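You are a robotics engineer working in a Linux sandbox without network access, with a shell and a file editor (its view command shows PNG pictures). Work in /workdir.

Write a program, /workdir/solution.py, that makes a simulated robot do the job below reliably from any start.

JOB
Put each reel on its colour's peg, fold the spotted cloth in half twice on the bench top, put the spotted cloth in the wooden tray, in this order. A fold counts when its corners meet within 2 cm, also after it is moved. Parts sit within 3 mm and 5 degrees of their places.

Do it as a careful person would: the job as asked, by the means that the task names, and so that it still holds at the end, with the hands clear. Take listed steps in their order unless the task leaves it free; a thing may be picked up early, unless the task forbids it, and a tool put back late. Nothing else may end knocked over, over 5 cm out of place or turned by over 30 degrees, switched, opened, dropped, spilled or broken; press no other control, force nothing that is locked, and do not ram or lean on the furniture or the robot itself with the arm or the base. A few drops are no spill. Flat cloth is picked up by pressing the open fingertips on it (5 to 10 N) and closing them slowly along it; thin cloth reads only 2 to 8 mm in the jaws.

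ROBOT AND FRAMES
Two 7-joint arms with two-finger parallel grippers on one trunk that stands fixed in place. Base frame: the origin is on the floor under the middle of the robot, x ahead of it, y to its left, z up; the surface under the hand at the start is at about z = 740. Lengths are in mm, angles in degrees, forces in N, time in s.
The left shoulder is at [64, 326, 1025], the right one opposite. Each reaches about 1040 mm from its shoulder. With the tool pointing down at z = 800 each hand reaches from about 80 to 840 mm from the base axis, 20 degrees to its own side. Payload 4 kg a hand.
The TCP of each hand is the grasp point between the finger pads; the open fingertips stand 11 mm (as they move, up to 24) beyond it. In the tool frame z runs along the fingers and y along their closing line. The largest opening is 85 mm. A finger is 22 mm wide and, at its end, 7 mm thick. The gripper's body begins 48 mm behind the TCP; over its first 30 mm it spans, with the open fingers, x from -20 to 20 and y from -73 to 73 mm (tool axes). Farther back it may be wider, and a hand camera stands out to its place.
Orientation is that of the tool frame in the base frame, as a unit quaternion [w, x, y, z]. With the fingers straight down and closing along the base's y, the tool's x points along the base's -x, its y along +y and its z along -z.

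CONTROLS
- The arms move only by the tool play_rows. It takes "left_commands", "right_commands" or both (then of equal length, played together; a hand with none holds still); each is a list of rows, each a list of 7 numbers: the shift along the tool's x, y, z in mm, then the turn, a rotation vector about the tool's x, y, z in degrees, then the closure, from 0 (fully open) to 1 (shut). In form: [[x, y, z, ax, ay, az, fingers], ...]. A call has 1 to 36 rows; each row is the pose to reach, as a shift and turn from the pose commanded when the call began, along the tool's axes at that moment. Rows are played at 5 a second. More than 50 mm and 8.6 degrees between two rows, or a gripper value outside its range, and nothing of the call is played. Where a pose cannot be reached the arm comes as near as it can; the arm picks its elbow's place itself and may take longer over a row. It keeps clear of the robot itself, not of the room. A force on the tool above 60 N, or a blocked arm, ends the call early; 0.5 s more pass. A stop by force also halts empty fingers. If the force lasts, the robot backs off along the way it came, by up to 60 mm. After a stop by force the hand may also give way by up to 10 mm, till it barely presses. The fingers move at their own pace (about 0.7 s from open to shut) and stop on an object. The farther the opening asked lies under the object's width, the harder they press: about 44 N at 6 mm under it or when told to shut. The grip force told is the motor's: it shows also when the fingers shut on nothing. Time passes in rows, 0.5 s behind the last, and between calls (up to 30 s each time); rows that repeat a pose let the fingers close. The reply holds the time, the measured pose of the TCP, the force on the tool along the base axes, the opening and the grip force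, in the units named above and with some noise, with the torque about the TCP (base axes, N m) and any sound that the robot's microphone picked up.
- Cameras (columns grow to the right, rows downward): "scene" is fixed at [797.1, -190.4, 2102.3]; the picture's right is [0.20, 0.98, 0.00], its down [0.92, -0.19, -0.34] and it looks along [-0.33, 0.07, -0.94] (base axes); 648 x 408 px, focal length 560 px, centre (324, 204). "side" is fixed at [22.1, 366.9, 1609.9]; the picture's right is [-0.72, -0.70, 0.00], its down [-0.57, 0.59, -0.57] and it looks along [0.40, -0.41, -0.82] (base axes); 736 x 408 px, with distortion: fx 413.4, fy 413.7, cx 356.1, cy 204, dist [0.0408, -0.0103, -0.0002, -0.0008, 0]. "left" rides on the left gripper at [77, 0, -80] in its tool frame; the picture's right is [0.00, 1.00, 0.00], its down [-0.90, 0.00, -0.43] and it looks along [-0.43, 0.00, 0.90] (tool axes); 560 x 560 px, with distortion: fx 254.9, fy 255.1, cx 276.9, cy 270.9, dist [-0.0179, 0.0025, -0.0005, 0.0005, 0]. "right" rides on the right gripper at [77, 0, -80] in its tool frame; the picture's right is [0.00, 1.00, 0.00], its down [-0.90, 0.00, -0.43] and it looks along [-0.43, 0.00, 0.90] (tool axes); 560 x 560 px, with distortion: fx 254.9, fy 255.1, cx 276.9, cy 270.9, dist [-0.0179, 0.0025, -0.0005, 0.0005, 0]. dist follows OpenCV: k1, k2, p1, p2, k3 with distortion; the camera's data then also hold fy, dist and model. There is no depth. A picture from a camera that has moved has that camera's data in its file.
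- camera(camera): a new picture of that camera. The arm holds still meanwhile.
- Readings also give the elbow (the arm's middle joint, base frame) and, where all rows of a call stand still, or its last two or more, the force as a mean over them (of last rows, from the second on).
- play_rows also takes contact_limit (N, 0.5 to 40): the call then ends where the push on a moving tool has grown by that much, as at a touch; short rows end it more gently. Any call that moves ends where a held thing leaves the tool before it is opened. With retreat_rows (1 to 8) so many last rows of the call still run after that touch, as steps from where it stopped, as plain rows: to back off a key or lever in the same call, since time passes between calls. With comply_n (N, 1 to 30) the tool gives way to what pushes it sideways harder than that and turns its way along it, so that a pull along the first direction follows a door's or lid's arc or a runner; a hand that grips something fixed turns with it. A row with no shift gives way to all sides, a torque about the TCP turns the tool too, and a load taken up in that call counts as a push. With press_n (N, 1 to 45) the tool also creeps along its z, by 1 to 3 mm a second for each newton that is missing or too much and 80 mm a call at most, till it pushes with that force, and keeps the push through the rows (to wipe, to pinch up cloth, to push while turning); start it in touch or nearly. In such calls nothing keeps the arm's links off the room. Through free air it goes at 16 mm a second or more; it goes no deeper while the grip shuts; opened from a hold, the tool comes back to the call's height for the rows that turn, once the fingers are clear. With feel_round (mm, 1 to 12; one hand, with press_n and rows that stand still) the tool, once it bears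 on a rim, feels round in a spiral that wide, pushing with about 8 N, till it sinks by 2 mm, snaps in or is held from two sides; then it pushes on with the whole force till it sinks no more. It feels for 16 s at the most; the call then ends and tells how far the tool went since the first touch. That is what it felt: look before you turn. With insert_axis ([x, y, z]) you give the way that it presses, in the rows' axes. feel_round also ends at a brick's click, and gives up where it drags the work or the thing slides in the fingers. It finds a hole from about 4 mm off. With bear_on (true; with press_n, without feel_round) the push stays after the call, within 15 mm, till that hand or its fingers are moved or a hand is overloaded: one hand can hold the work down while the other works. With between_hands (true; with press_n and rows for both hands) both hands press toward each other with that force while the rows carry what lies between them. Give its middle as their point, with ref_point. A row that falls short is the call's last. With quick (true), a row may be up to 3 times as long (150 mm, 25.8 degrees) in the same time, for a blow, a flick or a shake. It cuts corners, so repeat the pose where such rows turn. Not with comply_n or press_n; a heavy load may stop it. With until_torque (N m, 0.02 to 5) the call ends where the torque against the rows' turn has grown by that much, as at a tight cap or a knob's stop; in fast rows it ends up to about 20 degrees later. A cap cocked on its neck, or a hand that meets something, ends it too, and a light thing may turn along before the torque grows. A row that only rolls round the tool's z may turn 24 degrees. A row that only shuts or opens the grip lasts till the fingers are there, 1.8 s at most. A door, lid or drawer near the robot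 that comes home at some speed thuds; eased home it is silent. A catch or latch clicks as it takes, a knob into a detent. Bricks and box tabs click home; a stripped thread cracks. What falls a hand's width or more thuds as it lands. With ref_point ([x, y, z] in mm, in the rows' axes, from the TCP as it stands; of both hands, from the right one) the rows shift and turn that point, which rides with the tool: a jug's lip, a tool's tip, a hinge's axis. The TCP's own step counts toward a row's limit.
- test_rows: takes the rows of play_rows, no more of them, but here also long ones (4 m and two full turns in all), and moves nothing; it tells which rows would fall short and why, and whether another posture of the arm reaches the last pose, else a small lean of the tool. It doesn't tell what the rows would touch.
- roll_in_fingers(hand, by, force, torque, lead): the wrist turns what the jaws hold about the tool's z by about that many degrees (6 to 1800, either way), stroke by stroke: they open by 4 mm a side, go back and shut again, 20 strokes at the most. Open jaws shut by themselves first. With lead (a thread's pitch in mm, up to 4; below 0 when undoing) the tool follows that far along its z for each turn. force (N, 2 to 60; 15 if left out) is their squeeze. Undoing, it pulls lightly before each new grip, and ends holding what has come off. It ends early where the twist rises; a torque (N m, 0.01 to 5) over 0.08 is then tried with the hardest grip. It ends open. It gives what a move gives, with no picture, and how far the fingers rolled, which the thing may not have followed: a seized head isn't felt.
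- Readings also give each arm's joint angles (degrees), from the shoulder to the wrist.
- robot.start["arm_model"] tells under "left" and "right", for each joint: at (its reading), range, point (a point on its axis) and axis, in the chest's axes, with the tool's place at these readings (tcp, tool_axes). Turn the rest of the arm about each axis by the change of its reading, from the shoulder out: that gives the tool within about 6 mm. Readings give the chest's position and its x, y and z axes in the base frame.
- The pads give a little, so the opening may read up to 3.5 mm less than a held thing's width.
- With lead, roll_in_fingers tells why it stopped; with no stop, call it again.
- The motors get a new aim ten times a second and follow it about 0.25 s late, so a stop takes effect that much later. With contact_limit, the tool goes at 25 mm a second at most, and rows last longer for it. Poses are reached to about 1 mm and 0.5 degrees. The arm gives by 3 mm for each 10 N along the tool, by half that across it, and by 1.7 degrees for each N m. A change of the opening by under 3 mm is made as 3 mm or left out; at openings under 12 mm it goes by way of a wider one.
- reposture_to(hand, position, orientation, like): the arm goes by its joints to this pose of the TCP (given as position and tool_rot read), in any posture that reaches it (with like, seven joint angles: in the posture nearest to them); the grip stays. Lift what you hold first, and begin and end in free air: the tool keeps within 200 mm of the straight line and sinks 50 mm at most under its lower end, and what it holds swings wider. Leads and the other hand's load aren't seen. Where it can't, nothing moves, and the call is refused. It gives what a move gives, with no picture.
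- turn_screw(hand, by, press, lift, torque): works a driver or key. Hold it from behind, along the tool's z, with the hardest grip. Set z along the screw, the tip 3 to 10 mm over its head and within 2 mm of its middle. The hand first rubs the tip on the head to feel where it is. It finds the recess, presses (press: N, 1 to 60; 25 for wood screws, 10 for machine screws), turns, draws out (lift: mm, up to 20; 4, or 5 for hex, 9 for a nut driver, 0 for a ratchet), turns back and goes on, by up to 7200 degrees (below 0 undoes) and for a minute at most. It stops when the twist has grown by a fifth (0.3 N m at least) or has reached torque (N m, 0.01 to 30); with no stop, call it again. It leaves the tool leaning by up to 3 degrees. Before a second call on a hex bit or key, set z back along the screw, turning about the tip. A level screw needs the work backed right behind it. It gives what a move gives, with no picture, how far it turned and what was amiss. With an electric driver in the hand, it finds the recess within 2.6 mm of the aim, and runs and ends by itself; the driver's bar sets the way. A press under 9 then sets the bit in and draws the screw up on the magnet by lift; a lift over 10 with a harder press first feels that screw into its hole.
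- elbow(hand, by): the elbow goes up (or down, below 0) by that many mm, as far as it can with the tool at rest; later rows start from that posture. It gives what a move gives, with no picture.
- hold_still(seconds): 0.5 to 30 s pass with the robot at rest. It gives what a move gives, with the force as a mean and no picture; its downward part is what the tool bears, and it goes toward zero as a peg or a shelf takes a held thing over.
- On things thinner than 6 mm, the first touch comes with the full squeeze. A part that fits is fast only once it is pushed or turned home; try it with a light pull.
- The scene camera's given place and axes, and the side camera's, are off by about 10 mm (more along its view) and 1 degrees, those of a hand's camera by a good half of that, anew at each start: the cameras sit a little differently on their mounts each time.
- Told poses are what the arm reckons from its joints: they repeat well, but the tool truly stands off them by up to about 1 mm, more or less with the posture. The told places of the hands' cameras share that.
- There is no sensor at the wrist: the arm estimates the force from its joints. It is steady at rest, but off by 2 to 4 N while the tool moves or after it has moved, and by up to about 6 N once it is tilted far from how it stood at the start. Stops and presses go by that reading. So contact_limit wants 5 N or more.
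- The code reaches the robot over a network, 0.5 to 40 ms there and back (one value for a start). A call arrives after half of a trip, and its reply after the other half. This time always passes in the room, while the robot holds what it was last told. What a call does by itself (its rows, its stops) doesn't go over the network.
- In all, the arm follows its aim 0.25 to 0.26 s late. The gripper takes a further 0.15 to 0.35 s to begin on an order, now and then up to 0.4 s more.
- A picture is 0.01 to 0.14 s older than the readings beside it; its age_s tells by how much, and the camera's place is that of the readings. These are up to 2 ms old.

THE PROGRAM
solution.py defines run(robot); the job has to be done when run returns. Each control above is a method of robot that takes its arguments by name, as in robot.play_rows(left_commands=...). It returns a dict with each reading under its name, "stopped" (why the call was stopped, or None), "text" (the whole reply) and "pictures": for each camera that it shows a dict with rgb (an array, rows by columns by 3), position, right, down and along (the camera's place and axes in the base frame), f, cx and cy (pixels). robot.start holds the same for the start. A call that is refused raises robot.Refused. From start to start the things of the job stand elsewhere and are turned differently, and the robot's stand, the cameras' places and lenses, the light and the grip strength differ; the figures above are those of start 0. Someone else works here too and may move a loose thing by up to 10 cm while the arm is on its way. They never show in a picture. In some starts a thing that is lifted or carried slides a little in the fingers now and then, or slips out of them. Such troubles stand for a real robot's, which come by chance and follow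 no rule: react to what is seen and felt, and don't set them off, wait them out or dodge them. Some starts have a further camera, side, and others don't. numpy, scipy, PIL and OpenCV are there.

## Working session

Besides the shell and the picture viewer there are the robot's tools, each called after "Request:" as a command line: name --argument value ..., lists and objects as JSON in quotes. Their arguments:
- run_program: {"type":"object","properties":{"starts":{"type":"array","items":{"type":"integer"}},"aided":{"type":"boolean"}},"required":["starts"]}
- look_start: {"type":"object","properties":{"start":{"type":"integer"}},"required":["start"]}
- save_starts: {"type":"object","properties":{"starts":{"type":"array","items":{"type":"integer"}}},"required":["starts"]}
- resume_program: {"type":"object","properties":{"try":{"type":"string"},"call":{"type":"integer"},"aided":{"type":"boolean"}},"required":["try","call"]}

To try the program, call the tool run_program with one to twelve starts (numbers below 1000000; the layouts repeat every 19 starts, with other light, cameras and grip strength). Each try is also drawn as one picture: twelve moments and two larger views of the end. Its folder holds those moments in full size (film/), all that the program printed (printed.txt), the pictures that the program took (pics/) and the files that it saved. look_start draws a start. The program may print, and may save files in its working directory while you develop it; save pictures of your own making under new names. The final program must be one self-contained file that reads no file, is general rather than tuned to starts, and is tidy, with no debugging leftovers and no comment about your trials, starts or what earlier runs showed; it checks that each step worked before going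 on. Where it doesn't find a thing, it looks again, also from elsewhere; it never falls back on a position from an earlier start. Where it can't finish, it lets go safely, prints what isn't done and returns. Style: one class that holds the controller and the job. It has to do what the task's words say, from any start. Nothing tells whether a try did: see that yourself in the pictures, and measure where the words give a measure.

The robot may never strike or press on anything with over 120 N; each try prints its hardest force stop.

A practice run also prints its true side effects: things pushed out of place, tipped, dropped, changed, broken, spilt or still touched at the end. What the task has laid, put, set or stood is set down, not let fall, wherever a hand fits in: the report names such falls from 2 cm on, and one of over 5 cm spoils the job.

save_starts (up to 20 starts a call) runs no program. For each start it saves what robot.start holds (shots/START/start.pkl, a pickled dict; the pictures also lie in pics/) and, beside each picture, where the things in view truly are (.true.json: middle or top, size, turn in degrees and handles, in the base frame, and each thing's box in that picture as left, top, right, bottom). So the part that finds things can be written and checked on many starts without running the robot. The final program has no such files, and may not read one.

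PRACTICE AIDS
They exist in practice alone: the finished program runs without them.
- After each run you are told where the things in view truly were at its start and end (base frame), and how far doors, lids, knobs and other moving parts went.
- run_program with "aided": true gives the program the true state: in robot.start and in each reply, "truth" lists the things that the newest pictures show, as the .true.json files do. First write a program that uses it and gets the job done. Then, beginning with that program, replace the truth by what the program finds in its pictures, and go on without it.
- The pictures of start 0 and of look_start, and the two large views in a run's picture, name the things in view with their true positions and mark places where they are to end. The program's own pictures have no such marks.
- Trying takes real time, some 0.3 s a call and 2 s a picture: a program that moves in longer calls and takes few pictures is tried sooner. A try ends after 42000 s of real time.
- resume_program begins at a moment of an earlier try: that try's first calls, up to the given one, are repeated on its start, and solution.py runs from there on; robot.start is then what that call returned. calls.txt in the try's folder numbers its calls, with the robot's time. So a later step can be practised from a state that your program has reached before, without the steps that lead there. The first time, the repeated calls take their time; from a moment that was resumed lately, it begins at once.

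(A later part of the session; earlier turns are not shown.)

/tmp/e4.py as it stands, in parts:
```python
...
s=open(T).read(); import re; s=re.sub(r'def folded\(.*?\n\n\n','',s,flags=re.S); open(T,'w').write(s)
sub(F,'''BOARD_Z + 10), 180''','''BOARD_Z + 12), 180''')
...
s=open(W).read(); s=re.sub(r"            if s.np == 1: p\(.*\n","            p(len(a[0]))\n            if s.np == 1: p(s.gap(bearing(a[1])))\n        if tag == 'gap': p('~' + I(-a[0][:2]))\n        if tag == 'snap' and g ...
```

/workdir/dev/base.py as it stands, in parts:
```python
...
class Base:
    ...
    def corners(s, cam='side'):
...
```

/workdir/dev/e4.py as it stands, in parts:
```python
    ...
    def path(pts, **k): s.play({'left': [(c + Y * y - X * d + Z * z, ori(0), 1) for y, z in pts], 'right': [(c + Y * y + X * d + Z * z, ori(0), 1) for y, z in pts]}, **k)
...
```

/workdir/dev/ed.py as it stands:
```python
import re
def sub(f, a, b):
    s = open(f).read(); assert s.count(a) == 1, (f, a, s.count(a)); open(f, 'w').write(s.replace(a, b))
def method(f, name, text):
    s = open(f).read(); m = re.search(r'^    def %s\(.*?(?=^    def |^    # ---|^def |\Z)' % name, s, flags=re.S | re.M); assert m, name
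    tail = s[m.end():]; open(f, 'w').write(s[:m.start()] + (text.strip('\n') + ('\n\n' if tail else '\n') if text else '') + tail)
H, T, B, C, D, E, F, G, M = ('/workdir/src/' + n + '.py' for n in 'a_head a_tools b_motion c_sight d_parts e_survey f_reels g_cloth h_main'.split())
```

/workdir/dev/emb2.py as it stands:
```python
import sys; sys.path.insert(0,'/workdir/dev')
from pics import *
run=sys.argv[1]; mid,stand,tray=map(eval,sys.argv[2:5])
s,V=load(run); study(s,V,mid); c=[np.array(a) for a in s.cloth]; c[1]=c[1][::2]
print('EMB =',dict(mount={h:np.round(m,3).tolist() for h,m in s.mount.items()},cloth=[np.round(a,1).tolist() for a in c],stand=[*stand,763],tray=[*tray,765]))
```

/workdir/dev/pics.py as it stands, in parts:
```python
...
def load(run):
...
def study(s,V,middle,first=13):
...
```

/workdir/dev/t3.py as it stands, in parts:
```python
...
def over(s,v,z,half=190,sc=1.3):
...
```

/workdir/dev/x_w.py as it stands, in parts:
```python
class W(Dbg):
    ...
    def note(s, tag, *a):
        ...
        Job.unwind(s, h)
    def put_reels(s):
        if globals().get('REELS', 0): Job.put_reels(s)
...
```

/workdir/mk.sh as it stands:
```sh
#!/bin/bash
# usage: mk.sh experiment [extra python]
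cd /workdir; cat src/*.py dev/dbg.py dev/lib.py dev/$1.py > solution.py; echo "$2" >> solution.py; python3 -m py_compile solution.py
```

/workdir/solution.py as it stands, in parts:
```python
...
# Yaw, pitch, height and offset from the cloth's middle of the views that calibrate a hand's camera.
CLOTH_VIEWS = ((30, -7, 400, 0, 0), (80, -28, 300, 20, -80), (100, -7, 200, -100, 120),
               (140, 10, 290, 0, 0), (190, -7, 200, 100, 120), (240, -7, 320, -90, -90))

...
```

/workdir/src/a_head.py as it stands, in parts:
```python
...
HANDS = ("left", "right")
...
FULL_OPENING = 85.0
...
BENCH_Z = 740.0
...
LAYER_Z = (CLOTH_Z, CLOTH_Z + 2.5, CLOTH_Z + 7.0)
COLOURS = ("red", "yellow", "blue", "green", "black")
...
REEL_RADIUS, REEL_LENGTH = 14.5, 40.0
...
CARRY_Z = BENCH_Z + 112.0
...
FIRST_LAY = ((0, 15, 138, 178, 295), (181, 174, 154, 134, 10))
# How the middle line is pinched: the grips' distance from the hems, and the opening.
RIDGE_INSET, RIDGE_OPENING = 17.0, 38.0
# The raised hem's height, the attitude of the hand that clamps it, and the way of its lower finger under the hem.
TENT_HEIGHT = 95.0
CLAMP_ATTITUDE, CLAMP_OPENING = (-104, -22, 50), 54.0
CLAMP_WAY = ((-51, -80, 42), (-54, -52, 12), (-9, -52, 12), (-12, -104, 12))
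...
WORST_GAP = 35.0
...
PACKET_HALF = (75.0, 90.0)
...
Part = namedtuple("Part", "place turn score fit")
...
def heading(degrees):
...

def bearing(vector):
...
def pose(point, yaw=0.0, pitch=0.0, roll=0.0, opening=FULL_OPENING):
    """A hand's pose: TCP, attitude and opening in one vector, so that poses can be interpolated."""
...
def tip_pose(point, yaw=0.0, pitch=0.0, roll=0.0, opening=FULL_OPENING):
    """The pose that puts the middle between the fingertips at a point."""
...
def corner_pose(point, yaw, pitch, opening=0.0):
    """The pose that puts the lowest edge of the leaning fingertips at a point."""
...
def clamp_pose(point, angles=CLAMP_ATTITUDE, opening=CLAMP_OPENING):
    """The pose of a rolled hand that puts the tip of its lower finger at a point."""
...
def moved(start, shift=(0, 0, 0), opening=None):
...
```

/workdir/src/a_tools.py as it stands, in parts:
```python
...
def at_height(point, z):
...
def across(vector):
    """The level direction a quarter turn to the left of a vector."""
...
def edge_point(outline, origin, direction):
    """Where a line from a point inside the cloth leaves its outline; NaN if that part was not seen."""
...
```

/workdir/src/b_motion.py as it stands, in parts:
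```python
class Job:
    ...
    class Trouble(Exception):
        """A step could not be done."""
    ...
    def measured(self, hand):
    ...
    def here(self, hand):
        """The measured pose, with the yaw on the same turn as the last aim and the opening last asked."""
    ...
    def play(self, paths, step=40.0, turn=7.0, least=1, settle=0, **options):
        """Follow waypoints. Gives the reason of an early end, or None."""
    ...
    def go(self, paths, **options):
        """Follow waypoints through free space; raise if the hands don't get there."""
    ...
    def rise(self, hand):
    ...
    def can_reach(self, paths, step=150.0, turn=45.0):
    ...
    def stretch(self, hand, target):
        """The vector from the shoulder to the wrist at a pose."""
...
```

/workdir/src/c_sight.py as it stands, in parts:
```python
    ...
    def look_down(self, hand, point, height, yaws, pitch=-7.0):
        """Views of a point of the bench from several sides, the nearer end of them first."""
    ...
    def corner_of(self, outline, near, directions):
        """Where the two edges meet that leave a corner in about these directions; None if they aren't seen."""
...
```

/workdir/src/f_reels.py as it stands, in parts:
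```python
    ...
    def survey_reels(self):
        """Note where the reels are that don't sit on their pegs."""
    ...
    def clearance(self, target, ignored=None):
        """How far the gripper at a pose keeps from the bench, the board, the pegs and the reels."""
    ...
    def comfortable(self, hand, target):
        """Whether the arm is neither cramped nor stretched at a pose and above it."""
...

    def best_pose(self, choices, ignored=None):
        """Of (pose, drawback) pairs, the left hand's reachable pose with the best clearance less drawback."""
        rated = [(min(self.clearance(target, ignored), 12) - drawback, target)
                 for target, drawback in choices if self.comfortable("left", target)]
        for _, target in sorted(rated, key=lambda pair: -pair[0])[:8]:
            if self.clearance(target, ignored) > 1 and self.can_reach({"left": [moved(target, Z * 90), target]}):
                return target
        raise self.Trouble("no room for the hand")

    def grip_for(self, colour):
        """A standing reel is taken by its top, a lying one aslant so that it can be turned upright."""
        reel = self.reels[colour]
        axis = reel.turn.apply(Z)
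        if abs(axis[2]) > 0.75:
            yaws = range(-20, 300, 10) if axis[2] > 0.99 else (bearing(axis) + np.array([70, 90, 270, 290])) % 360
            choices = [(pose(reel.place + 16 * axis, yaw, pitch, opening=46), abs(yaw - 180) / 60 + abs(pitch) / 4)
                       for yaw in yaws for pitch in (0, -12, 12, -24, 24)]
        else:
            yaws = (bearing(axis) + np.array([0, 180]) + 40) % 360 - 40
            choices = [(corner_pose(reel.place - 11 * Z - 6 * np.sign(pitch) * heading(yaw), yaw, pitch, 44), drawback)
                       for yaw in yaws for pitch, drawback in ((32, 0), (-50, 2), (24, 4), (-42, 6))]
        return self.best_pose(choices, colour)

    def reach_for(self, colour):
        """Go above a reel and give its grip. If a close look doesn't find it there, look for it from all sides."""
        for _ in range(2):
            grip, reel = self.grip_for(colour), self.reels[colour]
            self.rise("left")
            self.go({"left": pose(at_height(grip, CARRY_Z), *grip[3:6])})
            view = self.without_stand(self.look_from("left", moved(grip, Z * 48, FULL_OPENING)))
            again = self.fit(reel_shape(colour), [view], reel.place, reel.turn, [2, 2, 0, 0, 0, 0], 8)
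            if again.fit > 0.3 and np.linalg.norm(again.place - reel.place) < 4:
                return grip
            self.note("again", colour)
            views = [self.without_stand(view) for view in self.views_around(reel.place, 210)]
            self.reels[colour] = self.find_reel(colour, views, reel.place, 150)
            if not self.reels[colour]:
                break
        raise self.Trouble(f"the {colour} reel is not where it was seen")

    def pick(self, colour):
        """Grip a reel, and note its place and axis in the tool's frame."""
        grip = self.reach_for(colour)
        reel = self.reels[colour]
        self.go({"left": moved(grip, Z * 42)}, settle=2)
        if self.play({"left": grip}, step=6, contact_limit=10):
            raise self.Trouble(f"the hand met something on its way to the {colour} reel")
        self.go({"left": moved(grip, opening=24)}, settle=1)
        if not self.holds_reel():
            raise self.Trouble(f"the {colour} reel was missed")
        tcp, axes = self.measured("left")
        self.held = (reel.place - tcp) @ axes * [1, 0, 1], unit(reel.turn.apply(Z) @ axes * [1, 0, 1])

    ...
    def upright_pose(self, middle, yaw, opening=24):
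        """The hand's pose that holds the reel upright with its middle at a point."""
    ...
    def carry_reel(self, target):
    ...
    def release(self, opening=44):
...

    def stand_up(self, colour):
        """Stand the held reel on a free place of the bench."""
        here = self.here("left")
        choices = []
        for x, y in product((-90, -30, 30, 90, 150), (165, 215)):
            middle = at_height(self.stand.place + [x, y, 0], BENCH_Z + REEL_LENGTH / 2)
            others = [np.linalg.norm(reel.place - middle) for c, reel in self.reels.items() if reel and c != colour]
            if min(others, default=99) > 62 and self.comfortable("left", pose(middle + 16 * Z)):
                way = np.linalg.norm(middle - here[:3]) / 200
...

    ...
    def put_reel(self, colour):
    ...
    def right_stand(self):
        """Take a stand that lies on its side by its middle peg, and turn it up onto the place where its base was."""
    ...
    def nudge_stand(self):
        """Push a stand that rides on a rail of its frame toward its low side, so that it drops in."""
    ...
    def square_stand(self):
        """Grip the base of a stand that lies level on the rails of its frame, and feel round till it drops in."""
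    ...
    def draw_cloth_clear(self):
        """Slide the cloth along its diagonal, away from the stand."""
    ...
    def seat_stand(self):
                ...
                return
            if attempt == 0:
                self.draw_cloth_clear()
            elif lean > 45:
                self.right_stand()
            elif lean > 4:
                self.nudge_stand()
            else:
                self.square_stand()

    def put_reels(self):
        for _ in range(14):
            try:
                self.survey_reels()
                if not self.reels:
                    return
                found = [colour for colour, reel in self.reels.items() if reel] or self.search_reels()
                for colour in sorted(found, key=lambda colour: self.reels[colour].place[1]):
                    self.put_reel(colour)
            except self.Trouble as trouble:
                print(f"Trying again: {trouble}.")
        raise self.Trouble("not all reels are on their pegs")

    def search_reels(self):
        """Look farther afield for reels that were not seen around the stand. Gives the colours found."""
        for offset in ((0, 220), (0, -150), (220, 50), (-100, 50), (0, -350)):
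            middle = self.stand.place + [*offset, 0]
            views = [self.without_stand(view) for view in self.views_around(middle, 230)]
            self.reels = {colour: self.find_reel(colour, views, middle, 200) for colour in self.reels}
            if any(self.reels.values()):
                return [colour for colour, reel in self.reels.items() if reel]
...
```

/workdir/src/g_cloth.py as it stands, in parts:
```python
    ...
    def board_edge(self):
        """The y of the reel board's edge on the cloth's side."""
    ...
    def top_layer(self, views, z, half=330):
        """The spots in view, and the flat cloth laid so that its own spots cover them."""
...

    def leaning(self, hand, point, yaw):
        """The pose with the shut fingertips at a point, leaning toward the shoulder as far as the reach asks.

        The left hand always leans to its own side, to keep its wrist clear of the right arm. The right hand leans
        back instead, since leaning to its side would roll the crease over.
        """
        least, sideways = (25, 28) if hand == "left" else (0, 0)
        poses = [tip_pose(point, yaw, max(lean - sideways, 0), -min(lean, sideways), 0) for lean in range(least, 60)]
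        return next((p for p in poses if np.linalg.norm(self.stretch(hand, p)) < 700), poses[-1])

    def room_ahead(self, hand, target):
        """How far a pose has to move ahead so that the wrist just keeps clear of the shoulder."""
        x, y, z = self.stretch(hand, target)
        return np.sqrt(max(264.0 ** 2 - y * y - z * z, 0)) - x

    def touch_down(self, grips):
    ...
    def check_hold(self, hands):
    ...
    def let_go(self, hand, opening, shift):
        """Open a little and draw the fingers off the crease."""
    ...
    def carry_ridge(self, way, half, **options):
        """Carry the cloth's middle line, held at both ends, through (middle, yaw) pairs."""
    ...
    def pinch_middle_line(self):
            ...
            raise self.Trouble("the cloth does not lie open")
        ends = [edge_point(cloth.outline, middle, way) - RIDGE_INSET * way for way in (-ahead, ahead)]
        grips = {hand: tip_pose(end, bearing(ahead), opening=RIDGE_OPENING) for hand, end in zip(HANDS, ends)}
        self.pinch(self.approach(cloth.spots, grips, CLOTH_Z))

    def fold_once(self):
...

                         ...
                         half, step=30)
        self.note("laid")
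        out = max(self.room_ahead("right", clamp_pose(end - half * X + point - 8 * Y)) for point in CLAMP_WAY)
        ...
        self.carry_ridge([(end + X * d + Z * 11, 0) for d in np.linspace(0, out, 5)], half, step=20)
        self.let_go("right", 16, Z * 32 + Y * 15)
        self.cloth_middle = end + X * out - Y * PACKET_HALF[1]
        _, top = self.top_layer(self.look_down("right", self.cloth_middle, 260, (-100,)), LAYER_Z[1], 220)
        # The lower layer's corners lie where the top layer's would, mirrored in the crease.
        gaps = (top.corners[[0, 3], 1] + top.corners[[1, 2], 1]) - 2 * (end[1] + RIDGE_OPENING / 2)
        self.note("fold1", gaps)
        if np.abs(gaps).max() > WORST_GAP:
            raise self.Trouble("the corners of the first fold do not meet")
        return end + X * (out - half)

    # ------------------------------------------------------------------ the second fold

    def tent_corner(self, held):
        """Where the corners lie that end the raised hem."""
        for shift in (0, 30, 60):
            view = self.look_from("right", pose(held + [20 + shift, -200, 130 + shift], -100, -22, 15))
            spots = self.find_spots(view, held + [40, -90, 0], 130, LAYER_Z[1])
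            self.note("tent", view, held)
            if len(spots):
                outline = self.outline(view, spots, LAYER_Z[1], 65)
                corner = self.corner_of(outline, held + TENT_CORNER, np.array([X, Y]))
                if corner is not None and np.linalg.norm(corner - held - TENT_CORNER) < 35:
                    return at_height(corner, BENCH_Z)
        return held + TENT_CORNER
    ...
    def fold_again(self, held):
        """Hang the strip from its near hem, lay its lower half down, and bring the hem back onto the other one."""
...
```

Request:
resume_program --try "099_start128" --call 224 --aided true

```text
start 128: the program ran to its end; ended at 369 s after 39 calls; force stops 0; side effects: cover cloth is still touched; picture: runs/109_start128/film.png
truly, at the start (base frame, mm): red waxed thread reel middle [488.0, 164.0, 769.0], turned 33.0 degrees; yellow waxed thread reel middle [603.0, 145.0, 769.0], turned -90.0 degrees; blue waxed thread reel middle [302.0, 131.0, 755.0], turned -88.0 degrees; green waxed thread reel middle [426.0, 145.0, 769.0], turned -90.0 degrees; black waxed thread reel middle [544.0, 145.0, 769.0], turned -90.0 degrees; spotted cloth middle [497.0, -232.0, 742.0], its own corners [[409.0, -6.0, 741.0], [297.0, -350.0, 741.0], [575.0, -438.0, 752.0], [691.0, -107.0, 742.0]], 100% lying open; bench top top [685.0, -255.0, 740.0], turned -90.0 degrees; sewing tray top [494.0, -515.0, 745.0], turned -84.0 degrees; reel stand middle [485.0, 60.0, 771.0], turned -90.0 degrees; reel board middle [485.0, 100.0, 747.0], turned -90.0 degrees; wooden tray middle [494.0, -515.0, 752.0], turned -84.0 degrees
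truly, at the end (base frame, mm): red waxed thread reel middle [385.0, 60.0, 783.0], turned 42.0 degrees; yellow waxed thread reel middle [434.0, 60.0, 783.0], turned -90.0 degrees; blue waxed thread reel middle [483.0, 60.0, 783.0], turned -134.0 degrees; green waxed thread reel middle [532.0, 60.0, 783.0], turned -90.0 degrees; black waxed thread reel middle [581.0, 60.0, 783.0], turned -90.0 degrees; spotted cloth middle [499.0, -170.0, 754.0], its own corners [[378.0, -289.0, 741.0], [382.0, -285.0, 743.0], [666.0, -188.0, 742.0], [656.0, -177.0, 741.0]], 37% lying open; bench top top [685.0, -255.0, 740.0], turned -90.0 degrees; sewing tray top [494.0, -515.0, 745.0], turned -84.0 degrees; reel stand middle [484.0, 60.0, 771.0], turned -90.0 degrees; reel board middle [484.0, 100.0, 747.0], turned -90.0 degrees; wooden tray middle [494.0, -515.0, 752.0], turned -84.0 degrees
18 l[3,4,-12,164,149] s[3,3,-12,155,143] 
18 l[5,4,-10,164,147] s[5,4,-10,153,144] 
11 l[5,4,-10,165,153] s[5,4,-17,163,135] 
11 l[5,4,-14,165,149] s[5,4,-18,164,136] 
18 l[5,4,-14,163,144] s[5,3,-14,152,140] 
wmin 2.0
```

```bash
cd /workdir && cat > /tmp/t1.py <<'EOF'
import sys; sys.path.insert(0,'dev')
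from ed import *
method(G,'leaning','''
    def leaning(self, hand, point, yaw):
        """The pose with the shut fingertips at a point, leaning toward the shoulder as far as the reach asks.

        The left hand always leans to its own side, to keep its wrist clear of the right arm. The right hand leans
        back instead, since leaning to its side would roll the crease over, and rises by as much as the hem dips.
        """
        least, sideways = (25, 28) if hand == "left" else (0, 0)
        for lean in range(least, 60):
            pitch = max(lean - sideways, 0)
            target = tip_pose(point + HEM_DIP * np.sin(np.radians(pitch)) * Z, yaw, pitch, -min(lean, sideways), 0)
            if np.linalg.norm(self.stretch(hand, target)) < 700:
                break
        return target
''')
sub(H,'''RIDGE_INSET, RIDGE_OPENING = 17.0, 38.0
''','''RIDGE_INSET, RIDGE_OPENING = 17.0, 38.0
# The lever by which a hand that leans back lowers the hem beyond its grip.
HEM_DIP = 22.0
''')
EOF
python3 /tmp/t1.py; cat >> dev/x_cyc.py <<'EOF'
    s.let_go("right", 16, Z * 32 + Y * 15); s.note('ridge')
    s.cloth_middle = end + X * 203 - Y * 90
    _, top = s.top_layer(s.look_down("right", s.cloth_middle, 260, (-100,)), LAYER_Z[1], 220)
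    s.note('fold1', (top.corners[[0, 3], 1] + top.corners[[1, 2], 1]) - 2 * (end[1] + RIDGE_OPENING / 2))
    globals()['RIDGE'] = 0
    s.fold_again(end + X * (203 - half))
EOF
./mk.sh x_w "$(cat dev/x_cyc.py; cat /tmp/emb); RIDGE=1; STAGES=1; RES='''rest(s)'''"
```

```text
(no output)
```

Request:
resume_program --try "099_start128" --call 224 --aided true

```text
start 128: the program ran to its end; ended at 353 s after 56 calls; force stops 0; side effects: none; picture: runs/110_start128/film.png
truly, at the start (base frame, mm): red waxed thread reel middle [488.0, 164.0, 769.0], turned 33.0 degrees; yellow waxed thread reel middle [603.0, 145.0, 769.0], turned -90.0 degrees; blue waxed thread reel middle [302.0, 131.0, 755.0], turned -88.0 degrees; green waxed thread reel middle [426.0, 145.0, 769.0], turned -90.0 degrees; black waxed thread reel middle [544.0, 145.0, 769.0], turned -90.0 degrees; spotted cloth middle [497.0, -232.0, 742.0], its own corners [[409.0, -6.0, 741.0], [297.0, -350.0, 741.0], [575.0, -438.0, 752.0], [691.0, -107.0, 742.0]], 100% lying open; bench top top [685.0, -255.0, 740.0], turned -90.0 degrees; sewing tray top [494.0, -515.0, 745.0], turned -84.0 degrees; reel stand middle [485.0, 60.0, 771.0], turned -90.0 degrees; reel board middle [485.0, 100.0, 747.0], turned -90.0 degrees; wooden tray middle [494.0, -515.0, 752.0], turned -84.0 degrees
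truly, at the end (base frame, mm): red waxed thread reel middle [385.0, 60.0, 783.0], turned 42.0 degrees; yellow waxed thread reel middle [434.0, 60.0, 783.0], turned -90.0 degrees; blue waxed thread reel middle [483.0, 60.0, 783.0], turned -134.0 degrees; green waxed thread reel middle [532.0, 60.0, 783.0], turned -90.0 degrees; black waxed thread reel middle [581.0, 60.0, 783.0], turned -90.0 degrees; spotted cloth middle [559.0, -166.0, 745.0], its own corners [[482.0, -255.0, 744.0], [487.0, -248.0, 747.0], [496.0, -262.0, 741.0], [490.0, -245.0, 743.0]], 28% lying open; bench top top [685.0, -255.0, 740.0], turned -90.0 degrees; sewing tray top [494.0, -515.0, 745.0], turned -84.0 degrees; reel stand middle [484.0, 60.0, 771.0], turned -90.0 degrees; reel board middle [484.0, 100.0, 747.0], turned -90.0 degrees; wooden tray middle [494.0, -515.0, 752.0], turned -84.0 degrees
R [[327,-350,765],[332,-362,772],[632,-350,765],[627,-341,768]] [356,-334,955] [624,-344,957,0,0,0]
2.0 2.4 28.3
R [[332,-216,741],[335,-212,743],[636,-213,742],[632,-202,741]] [354,-40,772] [625,-50,776,0,0,0]
R [[538,-215,741],[542,-211,743],[840,-209,741],[837,-192,741]] [558,-42,773] [817,-52,779,0,24,0]
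R [[538,-215,741],[542,-212,743],[841,-207,741],[837,-190,741]] [558,-41,773] [792,-48,894,0,24,0]
F1[[4,3],[4,-17]]~[-2,14] T[6,-2][6,-2] |shift [4,7,3] [2,-17,0] |clamped [3,5,10] [3,-16,0] C 2.4 |hang [5,10,3] [3,-19,4] e[[7,-10],[1,8]] |drag [5,11,3] [6,-18,-3] 26 G18[[-5,-7],[9,-14],[3,3]] ~[2,-3] wmin 2.0
```

```bash
cd /workdir && cat >> dev/x_cyc.py <<'EOF'
def rest2(s):
    for h in HANDS: s.aim[h][6] = 0
    length = 295; half = 134.6; end = np.array([490, s.board_edge() - 65, BENCH_Z]); start = end - length * Y
    s.carry_ridge([(start + Y * d + Z * np.interp(d, *FIRST_LAY), 0) for d in np.linspace(0, length, 22)], half, step=30)
    s.let_go("right", 16, Z * 32 + Y * 15); s.note('ridge')
    out = 203
    s.touch_down({'right': corner_pose(end + [half - 55, -85, 3], 0, 12, 70)})
    s.go({'left': s.leaning('left', end + [out - half, 0, 11], 0), 'right': moved(s.here('right'), out * X)}, step=16)
    print(s.state['right_force'])
    s.go({'right': moved(s.here('right'), Z * 60)}, step=20); s.note('ridge')
    s.cloth_middle = end + X * 203 - Y * 90
    _, top = s.top_layer(s.look_down("right", s.cloth_middle, 260, (-100,)), LAYER_Z[1], 220)
    s.note('fold1', (top.corners[[0, 3], 1] + top.corners[[1, 2], 1]) - 2 * (end[1] + RIDGE_OPENING / 2))
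    globals()['RIDGE'] = 0
    s.fold_again(end + X * (203 - half))
EOF
./mk.sh x_w "$(cat dev/x_cyc.py; cat /tmp/emb); RIDGE=1; STAGES=1; RES='''rest2(s)'''"
```

```text
bash: ./mk.sh: Argument list too long
```

Request:
resume_program --try "099_start128" --call 224 --aided true

```text
start 128: the program ran to its end; ended at 352 s after 56 calls; force stops 0; side effects: none; picture: runs/111_start128/film.png
truly, at the start (base frame, mm): red waxed thread reel middle [488.0, 164.0, 769.0], turned 33.0 degrees; yellow waxed thread reel middle [603.0, 145.0, 769.0], turned -90.0 degrees; blue waxed thread reel middle [302.0, 131.0, 755.0], turned -88.0 degrees; green waxed thread reel middle [426.0, 145.0, 769.0], turned -90.0 degrees; black waxed thread reel middle [544.0, 145.0, 769.0], turned -90.0 degrees; spotted cloth middle [497.0, -232.0, 742.0], its own corners [[409.0, -6.0, 741.0], [297.0, -350.0, 741.0], [575.0, -438.0, 752.0], [691.0, -107.0, 742.0]], 100% lying open; bench top top [685.0, -255.0, 740.0], turned -90.0 degrees; sewing tray top [494.0, -515.0, 745.0], turned -84.0 degrees; reel stand middle [485.0, 60.0, 771.0], turned -90.0 degrees; reel board middle [485.0, 100.0, 747.0], turned -90.0 degrees; wooden tray middle [494.0, -515.0, 752.0], turned -84.0 degrees
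truly, at the end (base frame, mm): red waxed thread reel middle [385.0, 60.0, 783.0], turned 42.0 degrees; yellow waxed thread reel middle [434.0, 60.0, 783.0], turned -90.0 degrees; blue waxed thread reel middle [483.0, 60.0, 783.0], turned -134.0 degrees; green waxed thread reel middle [532.0, 60.0, 783.0], turned -90.0 degrees; black waxed thread reel middle [581.0, 60.0, 783.0], turned -90.0 degrees; spotted cloth middle [560.0, -166.0, 745.0], its own corners [[484.0, -255.0, 744.0], [489.0, -249.0, 747.0], [496.0, -262.0, 741.0], [490.0, -246.0, 743.0]], 28% lying open; bench top top [685.0, -255.0, 740.0], turned -90.0 degrees; sewing tray top [494.0, -515.0, 745.0], turned -84.0 degrees; reel stand middle [484.0, 60.0, 771.0], turned -90.0 degrees; reel board middle [484.0, 100.0, 747.0], turned -90.0 degrees; wooden tray middle [494.0, -515.0, 752.0], turned -84.0 degrees
R [[327,-350,765],[332,-362,772],[632,-350,765],[627,-341,768]] [356,-334,955] [624,-344,957,0,0,0]
2.0 2.4 28.3
R [[332,-216,741],[335,-212,743],[636,-213,742],[632,-202,741]] [354,-40,772] [625,-50,776,0,0,0]
R [[538,-214,741],[541,-210,743],[840,-208,741],[836,-192,741]] [558,-41,773] [817,-51,779,0,24,0]
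R [[538,-214,741],[542,-211,743],[841,-207,741],[837,-190,741]] [558,-41,773] [793,-47,894,0,24,0]
F1[[4,3],[4,-17]]~[0,15] T[6,-3][5,-3] |shift [4,7,3] [3,-16,0] |clamped [4,4,11] [3,-17,0] C 2.4 |hang [7,10,3] [6,-18,3] e[[7,-10],[2,6]] |drag [6,11,3] [5,-16,-3] 25 G17[[-5,-6],[7,-13],[1,3]] ~[1,-2] wmin 2.0
```

```bash
cd /workdir && ./mk.sh x_w "RIDGE=1; STAGES=1; RES='''rest2(s)'''" && cat dev/x_cyc.py /tmp/emb >> solution.py && python3 -m py_compile solution.py && grep -c rest2 solution.py
```

```text
2
```

Request:
resume_program --try "099_start128" --call 224 --aided true

```text
start 128: the program ran to its end; ended at 358 s after 58 calls; force stops 0; side effects: none; picture: runs/112_start128/film.png
truly, at the start (base frame, mm): red waxed thread reel middle [488.0, 164.0, 769.0], turned 33.0 degrees; yellow waxed thread reel middle [603.0, 145.0, 769.0], turned -90.0 degrees; blue waxed thread reel middle [302.0, 131.0, 755.0], turned -88.0 degrees; green waxed thread reel middle [426.0, 145.0, 769.0], turned -90.0 degrees; black waxed thread reel middle [544.0, 145.0, 769.0], turned -90.0 degrees; spotted cloth middle [497.0, -232.0, 742.0], its own corners [[409.0, -6.0, 741.0], [297.0, -350.0, 741.0], [575.0, -438.0, 752.0], [691.0, -107.0, 742.0]], 100% lying open; bench top top [685.0, -255.0, 740.0], turned -90.0 degrees; sewing tray top [494.0, -515.0, 745.0], turned -84.0 degrees; reel stand middle [485.0, 60.0, 771.0], turned -90.0 degrees; reel board middle [485.0, 100.0, 747.0], turned -90.0 degrees; wooden tray middle [494.0, -515.0, 752.0], turned -84.0 degrees
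truly, at the end (base frame, mm): red waxed thread reel middle [385.0, 60.0, 783.0], turned 42.0 degrees; yellow waxed thread reel middle [434.0, 60.0, 783.0], turned -90.0 degrees; blue waxed thread reel middle [483.0, 60.0, 783.0], turned -134.0 degrees; green waxed thread reel middle [532.0, 60.0, 783.0], turned -90.0 degrees; black waxed thread reel middle [581.0, 60.0, 783.0], turned -90.0 degrees; spotted cloth middle [559.0, -167.0, 746.0], its own corners [[483.0, -256.0, 744.0], [491.0, -250.0, 747.0], [495.0, -262.0, 741.0], [490.0, -249.0, 743.0]], 28% lying open; bench top top [685.0, -255.0, 740.0], turned -90.0 degrees; sewing tray top [494.0, -515.0, 745.0], turned -84.0 degrees; reel stand middle [484.0, 60.0, 771.0], turned -90.0 degrees; reel board middle [484.0, 100.0, 747.0], turned -90.0 degrees; wooden tray middle [494.0, -515.0, 752.0], turned -84.0 degrees
R [[333,-216,741],[337,-213,743],[637,-212,742],[634,-199,741]] [354,-40,771] [625,-51,776,0,0,0]
R [[332,-216,741],[335,-212,743],[635,-211,742],[632,-199,741]] [354,-40,771] [624,-34,886,0,0,0]
[-2.5, 0.3, 5.6]
R [[535,-215,741],[538,-212,743],[839,-211,742],[835,-199,741]] [559,-40,773] [782,-134,815,0,12,0]
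F1[[3,3],[4,-12]]~[-3,7] T[4,-1][3,-1] |shift [4,7,3] [3,-13,1] |clamped [4,4,11] [3,-12,1] C 2.4 |hang [8,10,4] [2,-14,3] e[[6,-9],[1,4]] |drag [7,10,3] [5,-13,-3] 26 G14[[-8,-6],[4,-12],[-1,1]] ~[-1,-3] wmin 2.0
```

```bash
cd /workdir && cat > /tmp/t1.py <<'EOF'
import sys; sys.path.insert(0,'dev')
from ed import *
method(G,'leaning','''
    def leaning(self, hand, point, yaw):
        """The pose with the shut fingertips at a point, leaning toward the shoulder as far as the reach asks.

        The left hand always leans to its own side, to keep its wrist clear of the right arm. The right hand leans
        back instead, since leaning to its side would roll the crease over.
        """
        least, sideways = (25, 28) if hand == "left" else (0, 0)
        poses = [tip_pose(point, yaw, max(lean - sideways, 0), -min(lean, sideways), 0) for lean in range(least, 60)]
        return next((p for p in poses if np.linalg.norm(self.stretch(hand, p)) < 700), poses[-1])
''')
sub(H,'''# How the middle line is pinched: the grips' distance from the hems, and the opening.
RIDGE_INSET, RIDGE_OPENING = 17.0, 38.0
# The lever by which a hand that leans back lowers the hem beyond its grip.
HEM_DIP = 22.0
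''','''# How the middle line is pinched: the grips' distance from the hems and toward the top layer, and the opening.
RIDGE_INSET, RIDGE_ASIDE, RIDGE_OPENING = 17.0, 1.0, 38.0
# Where the once folded cloth, the strip, is pressed to slide it, from the held end of its crease.
STRIP_PRESS = np.array([215.0, -85.0, 3.0])
''')
sub(G,'''        ends = [edge_point(cloth.outline, middle, way) - RIDGE_INSET * way for way in (-ahead, ahead)]
''','''        middle = middle - RIDGE_ASIDE * across(ahead)
        ends = [edge_point(cloth.outline, middle, way) - RIDGE_INSET * way for way in (-ahead, ahead)]
''')
s=open(G).read(); a=s.index('        self.note("laid")'); b=s.index('    # ------------------------------------------------------------------ the second fold')
s=s[:a]+'''        self.let_go("right", 16, Z * 32 + Y * 15)
        held = self.slide_strip(end - half * X)
        self.cloth_middle = held + [half, -PACKET_HALF[1], 0]
        _, top = self.top_layer(self.look_down("right", self.cloth_middle, 260, (-100,)), LAYER_Z[1], 220)
        # The lower layer's corners lie where the top layer's would, mirrored in the crease.
        gaps = (top.corners[[0, 3], 1] + top.corners[[1, 2], 1]) - 2 * (held[1] + RIDGE_OPENING / 2)
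        self.note("fold1", gaps)
        if np.abs(gaps).max() > WORST_GAP:
            raise self.Trouble("the corners of the first fold do not meet")
        return held

    def slide_strip(self, held):
        """Press on the strip and slide it ahead till the right arm has room at its near hem. Gives the held end."""
        needs = [self.room_ahead("right", clamp_pose(held + point - 8 * Y)) for point in CLAMP_WAY]
        shift = max(490 - held[0], *needs) * X
        self.touch_down({"right": corner_pose(held + STRIP_PRESS, 0, 12, 70)})
        self.go({"left": self.leaning("left", held + shift + 11 * Z, 0), "right": moved(self.here("right"), shift)},
                step=16)
        self.go({"right": moved(self.here("right"), Z * 60)}, step=20)
        self.check_hold(["left"])
        return held + shift

'''+s[b:]
open(G,'w').write(s)

method(F,'best_pose','''
    def best_pose(self, choices, ignored=None):
        """Of (pose, drawback) pairs, the left hand's reachable pose with the best clearance less drawback."""
        rated = []
        for target, drawback in choices:
            room = self.comfortable("left", target) and self.clearance(target, ignored)
            if room > 1:
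                rated.append((drawback - min(room, 12), target))
        for _, target in sorted(rated, key=lambda pair: pair[0])[:8]:
            if self.can_reach({"left": [moved(target, Z * 90), target]}):
                return target
        raise self.Trouble("no room for the hand")
''')
sub(F,'''            choices = [(corner_pose(reel.place - 11 * Z - 6 * np.sign(pitch) * heading(yaw), yaw, pitch, 44), drawback)
                       for yaw in yaws for pitch, drawback in ((32, 0), (-50, 2), (24, 4), (-42, 6))]
''','''            choices = [(corner_pose(reel.place - depth * Z - 6 * np.sign(pitch) * heading(yaw), yaw, pitch, 44),
                        drawback + 2 * (11 - depth))
                       for yaw in yaws for pitch, drawback in ((32, 0), (-50, 2), (24, 4), (-42, 6))
                       for depth in (11, 4)]
''')
sub(F,'''    def pick(self, colour):
''','''    def descend(self, grip):
        """Lower the left hand gently to a grip; raise if it meets something on the way."""
        self.go({"left": moved(grip, Z * 42)}, settle=2)
        if self.play({"left": grip}, step=6, contact_limit=10):
            raise self.Trouble("the hand met something on its way down")

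    def pick(self, colour):
''')
sub(F,'''        self.go({"left": moved(grip, Z * 42)}, settle=2)
        if self.play({"left": grip}, step=6, contact_limit=10):
            raise self.Trouble(f"the hand met something on its way to the {colour} reel")
''','''        self.descend(grip)
''')
sub(F,'''    def reach_for(self, colour):
''','''    def hover(self, target):
        """Take the left hand above a pose, at a height that clears the reels."""
        self.rise("left")
        self.go({"left": pose(at_height(target, CARRY_Z), *target[3:])})

    def reach_for(self, colour):
''')
sub(F,'''            self.rise("left")
            self.go({"left": pose(at_height(grip, CARRY_Z), *grip[3:6])})
''','''            self.hover(moved(grip, opening=FULL_OPENING))
''')
method(F,'stand_up','''
    def free_places(self, colour, z):
        """Places on the bench, beyond the board, that the hand reaches and no other reel is near."""
        others = [reel.place for c, reel in self.reels.items() if reel and c != colour]
        places = [at_height(self.stand.place + [x, y, 0], z) for x, y in product(range(-90, 151, 60), (165, 215))]
        return [place for place in places if self.comfortable("left", pose(place + 16 * Z))
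                and all(np.linalg.norm(other - place) > 62 for other in others)]

    def stand_up(self, colour):
        """Stand the held reel on a free place of the bench."""
        here, z = self.here("left"), BENCH_Z + REEL_LENGTH / 2
        choices = [(self.upright_pose(place, yaw, 44), np.linalg.norm(place - here[:3]) / 200 + abs(yaw - here[3]) / 60)
                   for place in self.free_places(colour, z) for yaw in range(-20, 300, 20)]
        target = moved(self.best_pose(choices, colour), opening=24)
        self.carry_reel(moved(target, Z * 16))
        self.play({"left": moved(target, Z * -8)}, step=2, contact_limit=6)
        tcp, axes = self.measured("left")
        self.release()
        self.reels[colour] = Part(at_height(tcp + axes @ self.held[0], z), Rotation.identity(), 0, 0)

    def lay_clear(self, colour):
        """Take a lying reel by its ends, and lay it down where the fingers have room at its sides."""
        reel = self.reels[colour]
        yaws = (bearing(reel.turn.apply(Z)) + np.array([90, 270]) + 40) % 360 - 40
        grip = self.best_pose([(tip_pose(reel.place - 5 * Z, yaw, opening=54), 0) for yaw in yaws], colour)
        choices = [(tip_pose(place - 5 * Z, 180, opening=54), np.linalg.norm(place - reel.place) / 200)
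                   for place in self.free_places(colour, BENCH_Z + REEL_RADIUS) if place[1] > self.stand.place[1] + 200]
        target = moved(self.best_pose(choices, colour), opening=35)
        self.hover(grip)
        self.descend(grip)
        self.go({"left": moved(grip, opening=35)}, settle=1)
        self.hover(target)
        self.go({"left": moved(target, Z * 16)})
        self.play({"left": moved(target, Z * -6)}, step=2, contact_limit=6)
        self.release(54)
''')
sub(F,'''        self.rise("left")
        self.go({"left": [pose(at_height(grip, CARRY_Z), *grip[3:]), moved(grip, Z * 42)]}, settle=2)
        if self.play({"left": grip}, step=6, contact_limit=10):
            raise self.Trouble("the hand met something on its way to the stand")
''','''        self.hover(grip)
        self.descend(grip)
''')
sub(F,'''        self.rise("left")
        self.go({"left": [pose(at_height(start, CARRY_Z), *start[3:]), moved(start, Z * 30)]}, settle=1)
        if not self.play({"left": start}, step=6, contact_limit=10):
            self.play({"left": moved(start, 17 * push)}, step=2, contact_limit=10)
''','''        self.hover(start)
        self.descend(start)
        self.play({"left": moved(start, 17 * push)}, step=2, contact_limit=10)
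''')
sub(F,'''        self.rise("left")
        self.go({"left": [pose(at_height(grip, CARRY_Z), *grip[3:]), moved(grip, Z * 50)]}, settle=1)
        if not self.play({"left": grip}, step=6, contact_limit=10):
            self.go({"left": moved(grip, opening=33)}, least=4, settle=2)
            self.play({"left": self.here("left")}, least=4, press_n=8, feel_round=6)
''','''        self.hover(grip)
        self.descend(grip)
        self.go({"left": moved(grip, opening=33)}, least=4, settle=2)
        self.play({"left": self.here("left")}, least=4, press_n=8, feel_round=6)
''')
sub(F,'''            if attempt == 0:
                self.draw_cloth_clear()
            elif lean > 45:
                self.right_stand()
            elif lean > 4:
                self.nudge_stand()
            else:
                self.square_stand()
''','''            try:
                if attempt == 0:
                    self.draw_cloth_clear()
                elif lean > 45:
                    self.right_stand()
                elif lean > 4:
                    self.nudge_stand()
                else:
                    self.square_stand()
            except self.Trouble as trouble:
                print(f"Trying again: {trouble}.")
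''')
method(F,'put_reels','''
    def put_reels(self):
        """Go round the loose reels till all are seated. One that stays lying is moved to a better place."""
        turns = dict.fromkeys(COLOURS, 0)
        for _ in range(14):
            try:
                self.survey_reels()
                if not self.reels:
                    return
                found = [colour for colour, reel in self.reels.items() if reel] or self.search_reels()
                for colour in sorted(found, key=lambda colour: (turns[colour], self.reels[colour].place[1])):
                    turns[colour] += 1
                    if turns[colour] % 3 == 0 and abs(self.reels[colour].turn.apply(Z)[2]) < 0.3:
                        self.lay_clear(colour)
                    else:
                        self.put_reel(colour)
            except self.Trouble as trouble:
                print(f"Trying again: {trouble}.")
        raise self.Trouble("not all reels are on their pegs")
''')
EOF
python3 /tmp/t1.py && python3 final.py && cat > /tmp/a.py <<'EOF'
import sys,re; sys.path.insert(0,'/workdir/dev')
from pics import *
for run,mid in (('123',(543,-102)),('125',(455,-145)),('126',(454,-183)),('127',(553,-246)),('128',(497,-232)),('129',(588,-108)),('131',(559,-215)),('132',(526,-290))):
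    s,V=load('099_start'+run); o=s.corner_from; out=[]
    def cf(views,outlines,near,directions):
        r=o(views,outlines,near,directions)
        out.append(''.join('-' if s.corner_of(ol,near,directions) is None else 'x' for ol in outlines)+(' ' if r[0]==r[0] else '!')); return r
    s.corner_from=cf; V={k:v for k,v in list(V.items())[1:13]}; print(run,study(s,V,mid,12),out)
EOF
python3 /tmp/a.py
```

```text
unused set()
undefined set()
self? set() lines 1482
123 True ['-x-x-xx-xx-- ', 'x-xx--xx-x-x ', 'x---x-xx---x ', 'xx---xx--xx- ']
125 True ['-x-x-xx-xx-- ', 'x-xx--xx-x-x ', 'xx-xx-xx---x ', 'xx---xx--xx- ']
126 True ['xx-x-xx-xx-- ', 'x-xx--xx-x-x ', 'x--xx-xx---x ', 'xx---xx--xx- ']
127 True ['x--x-xx--x-- ', 'xxxx-xxx-x-x ', 'x-xxx--x---- ', 'xx---x------ ']
128 True ['xx-x-xx-xx-- ', 'x-xx-xxx-x-x ', '---xx--x---- ', 'xx---x----x- ']
129 True ['xx-x-xx-xx-- ', 'xxxx-xxx-x-x ', 'x-xxx-xx---x ', 'xx---xx---x- ']
131 True ['xx-x-xx--x-- ', 'xxxx-xxx-x-x ', 'x-xxx-xx---x ', 'xx---x------ ']
132 True ['xx-x-xx-xx-x ', 'xx-x--xx-x-x ', 'xxxxx--x---x ', 'xx----------!']
```

```bash
cd /workdir && cat > /tmp/t1.py <<'EOF'
import sys; sys.path.insert(0,'dev')
from ed import *
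sub(H,'''CLOTH_VIEWS = ((30, -7, 400, 0, 0), (80, -28, 300, 20, -80), (100, -7, 200, -100, 120),
''','''CLOTH_VIEWS = ((10, 10, 270, 150, 110), (30, -7, 400, 0, 0), (80, -28, 300, 20, -80), (100, -7, 200, -100, 120),
''')
EOF
python3 /tmp/t1.py; python3 dev/emb2.py 099_start132 526,-290 535,10 497,-576 > /tmp/emb; ./mk.sh x_w "REELS=1; RES='''s.survey_reels(); s.lay_clear('yellow'); truth(s); print(s.T['yellow']); s.put_reels()'''" && cat /tmp/emb >> solution.py
```

```text
(no output)
```

Request:
resume_program --try "099_start132" --call 215 --aided true

```text
start 132: the program ran to its end; ended at 440 s after 148 calls; force stops 0; side effects: none; picture: runs/113_start132/film.png
truly, at the start (base frame, mm): red waxed thread reel middle [535.0, 95.0, 769.0], turned -90.0 degrees; yellow waxed thread reel middle [538.0, 173.0, 754.0], turned -1.0 degrees; blue waxed thread reel middle [379.0, 146.0, 760.0], turned 69.0 degrees; green waxed thread reel middle [647.0, 77.0, 769.0], turned -173.0 degrees; black waxed thread reel middle [459.0, 117.0, 769.0], turned -6.0 degrees; spotted cloth middle [526.0, -290.0, 742.0], its own corners [[465.0, -55.0, 741.0], [313.0, -384.0, 740.0], [586.0, -471.0, 795.0], [733.0, -188.0, 742.0]], 100% lying open; bench top top [735.0, -305.0, 740.0], turned -90.0 degrees; sewing tray top [497.0, -576.0, 745.0], turned -95.0 degrees; reel board middle [535.0, 50.0, 747.0], turned -90.0 degrees; reel stand middle [535.0, 10.0, 771.0], turned -90.0 degrees; wooden tray middle [497.0, -576.0, 752.0], turned -95.0 degrees
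truly, at the end (base frame, mm): red waxed thread reel middle [436.0, 9.0, 783.0], turned -90.0 degrees; yellow waxed thread reel middle [485.0, 9.0, 783.0], turned 139.0 degrees; blue waxed thread reel middle [535.0, 9.0, 783.0], turned 70.0 degrees; green waxed thread reel middle [584.0, 10.0, 783.0], turned -173.0 degrees; black waxed thread reel middle [632.0, 9.0, 783.0], turned -6.0 degrees; spotted cloth middle [526.0, -290.0, 742.0], its own corners [[465.0, -55.0, 741.0], [313.0, -384.0, 740.0], [586.0, -471.0, 795.0], [733.0, -188.0, 742.0]], 100% lying open; bench top top [735.0, -305.0, 740.0], turned -90.0 degrees; sewing tray top [497.0, -576.0, 745.0], turned -95.0 degrees; reel stand middle [535.0, 10.0, 771.0], turned -90.0 degrees; reel board middle [535.0, 50.0, 747.0], turned -90.0 degrees; wooden tray middle [497.0, -576.0, 752.0], turned -95.0 degrees; teal t-shirt middle [729.0, -796.0, 772.0], its own corners (two of the hem, then the upper outer ends) [[642.0, -803.0, 742.0], [714.0, -791.0, 741.0], [775.0, -894.0, 741.0], [670.0, -720.0, 741.0]], the middle of its top edge [816.0, -819.0, 742.0], 21% lying open
{'name': 'yellow waxed thread reel', 'centre': [524.0, 225.0, 755.0], 'size': [30.0, 30.0, 40.0], 'yaw': -180.0, 'tilt': 90, 'foot_top_z': [738.0, 772.0]}
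Trying again: the reel slipped out of the fingers.
wmin 0
```

```bash
cd /workdir && python3 final.py
```

```text
unused set()
undefined set()
self? set() lines 1482
```

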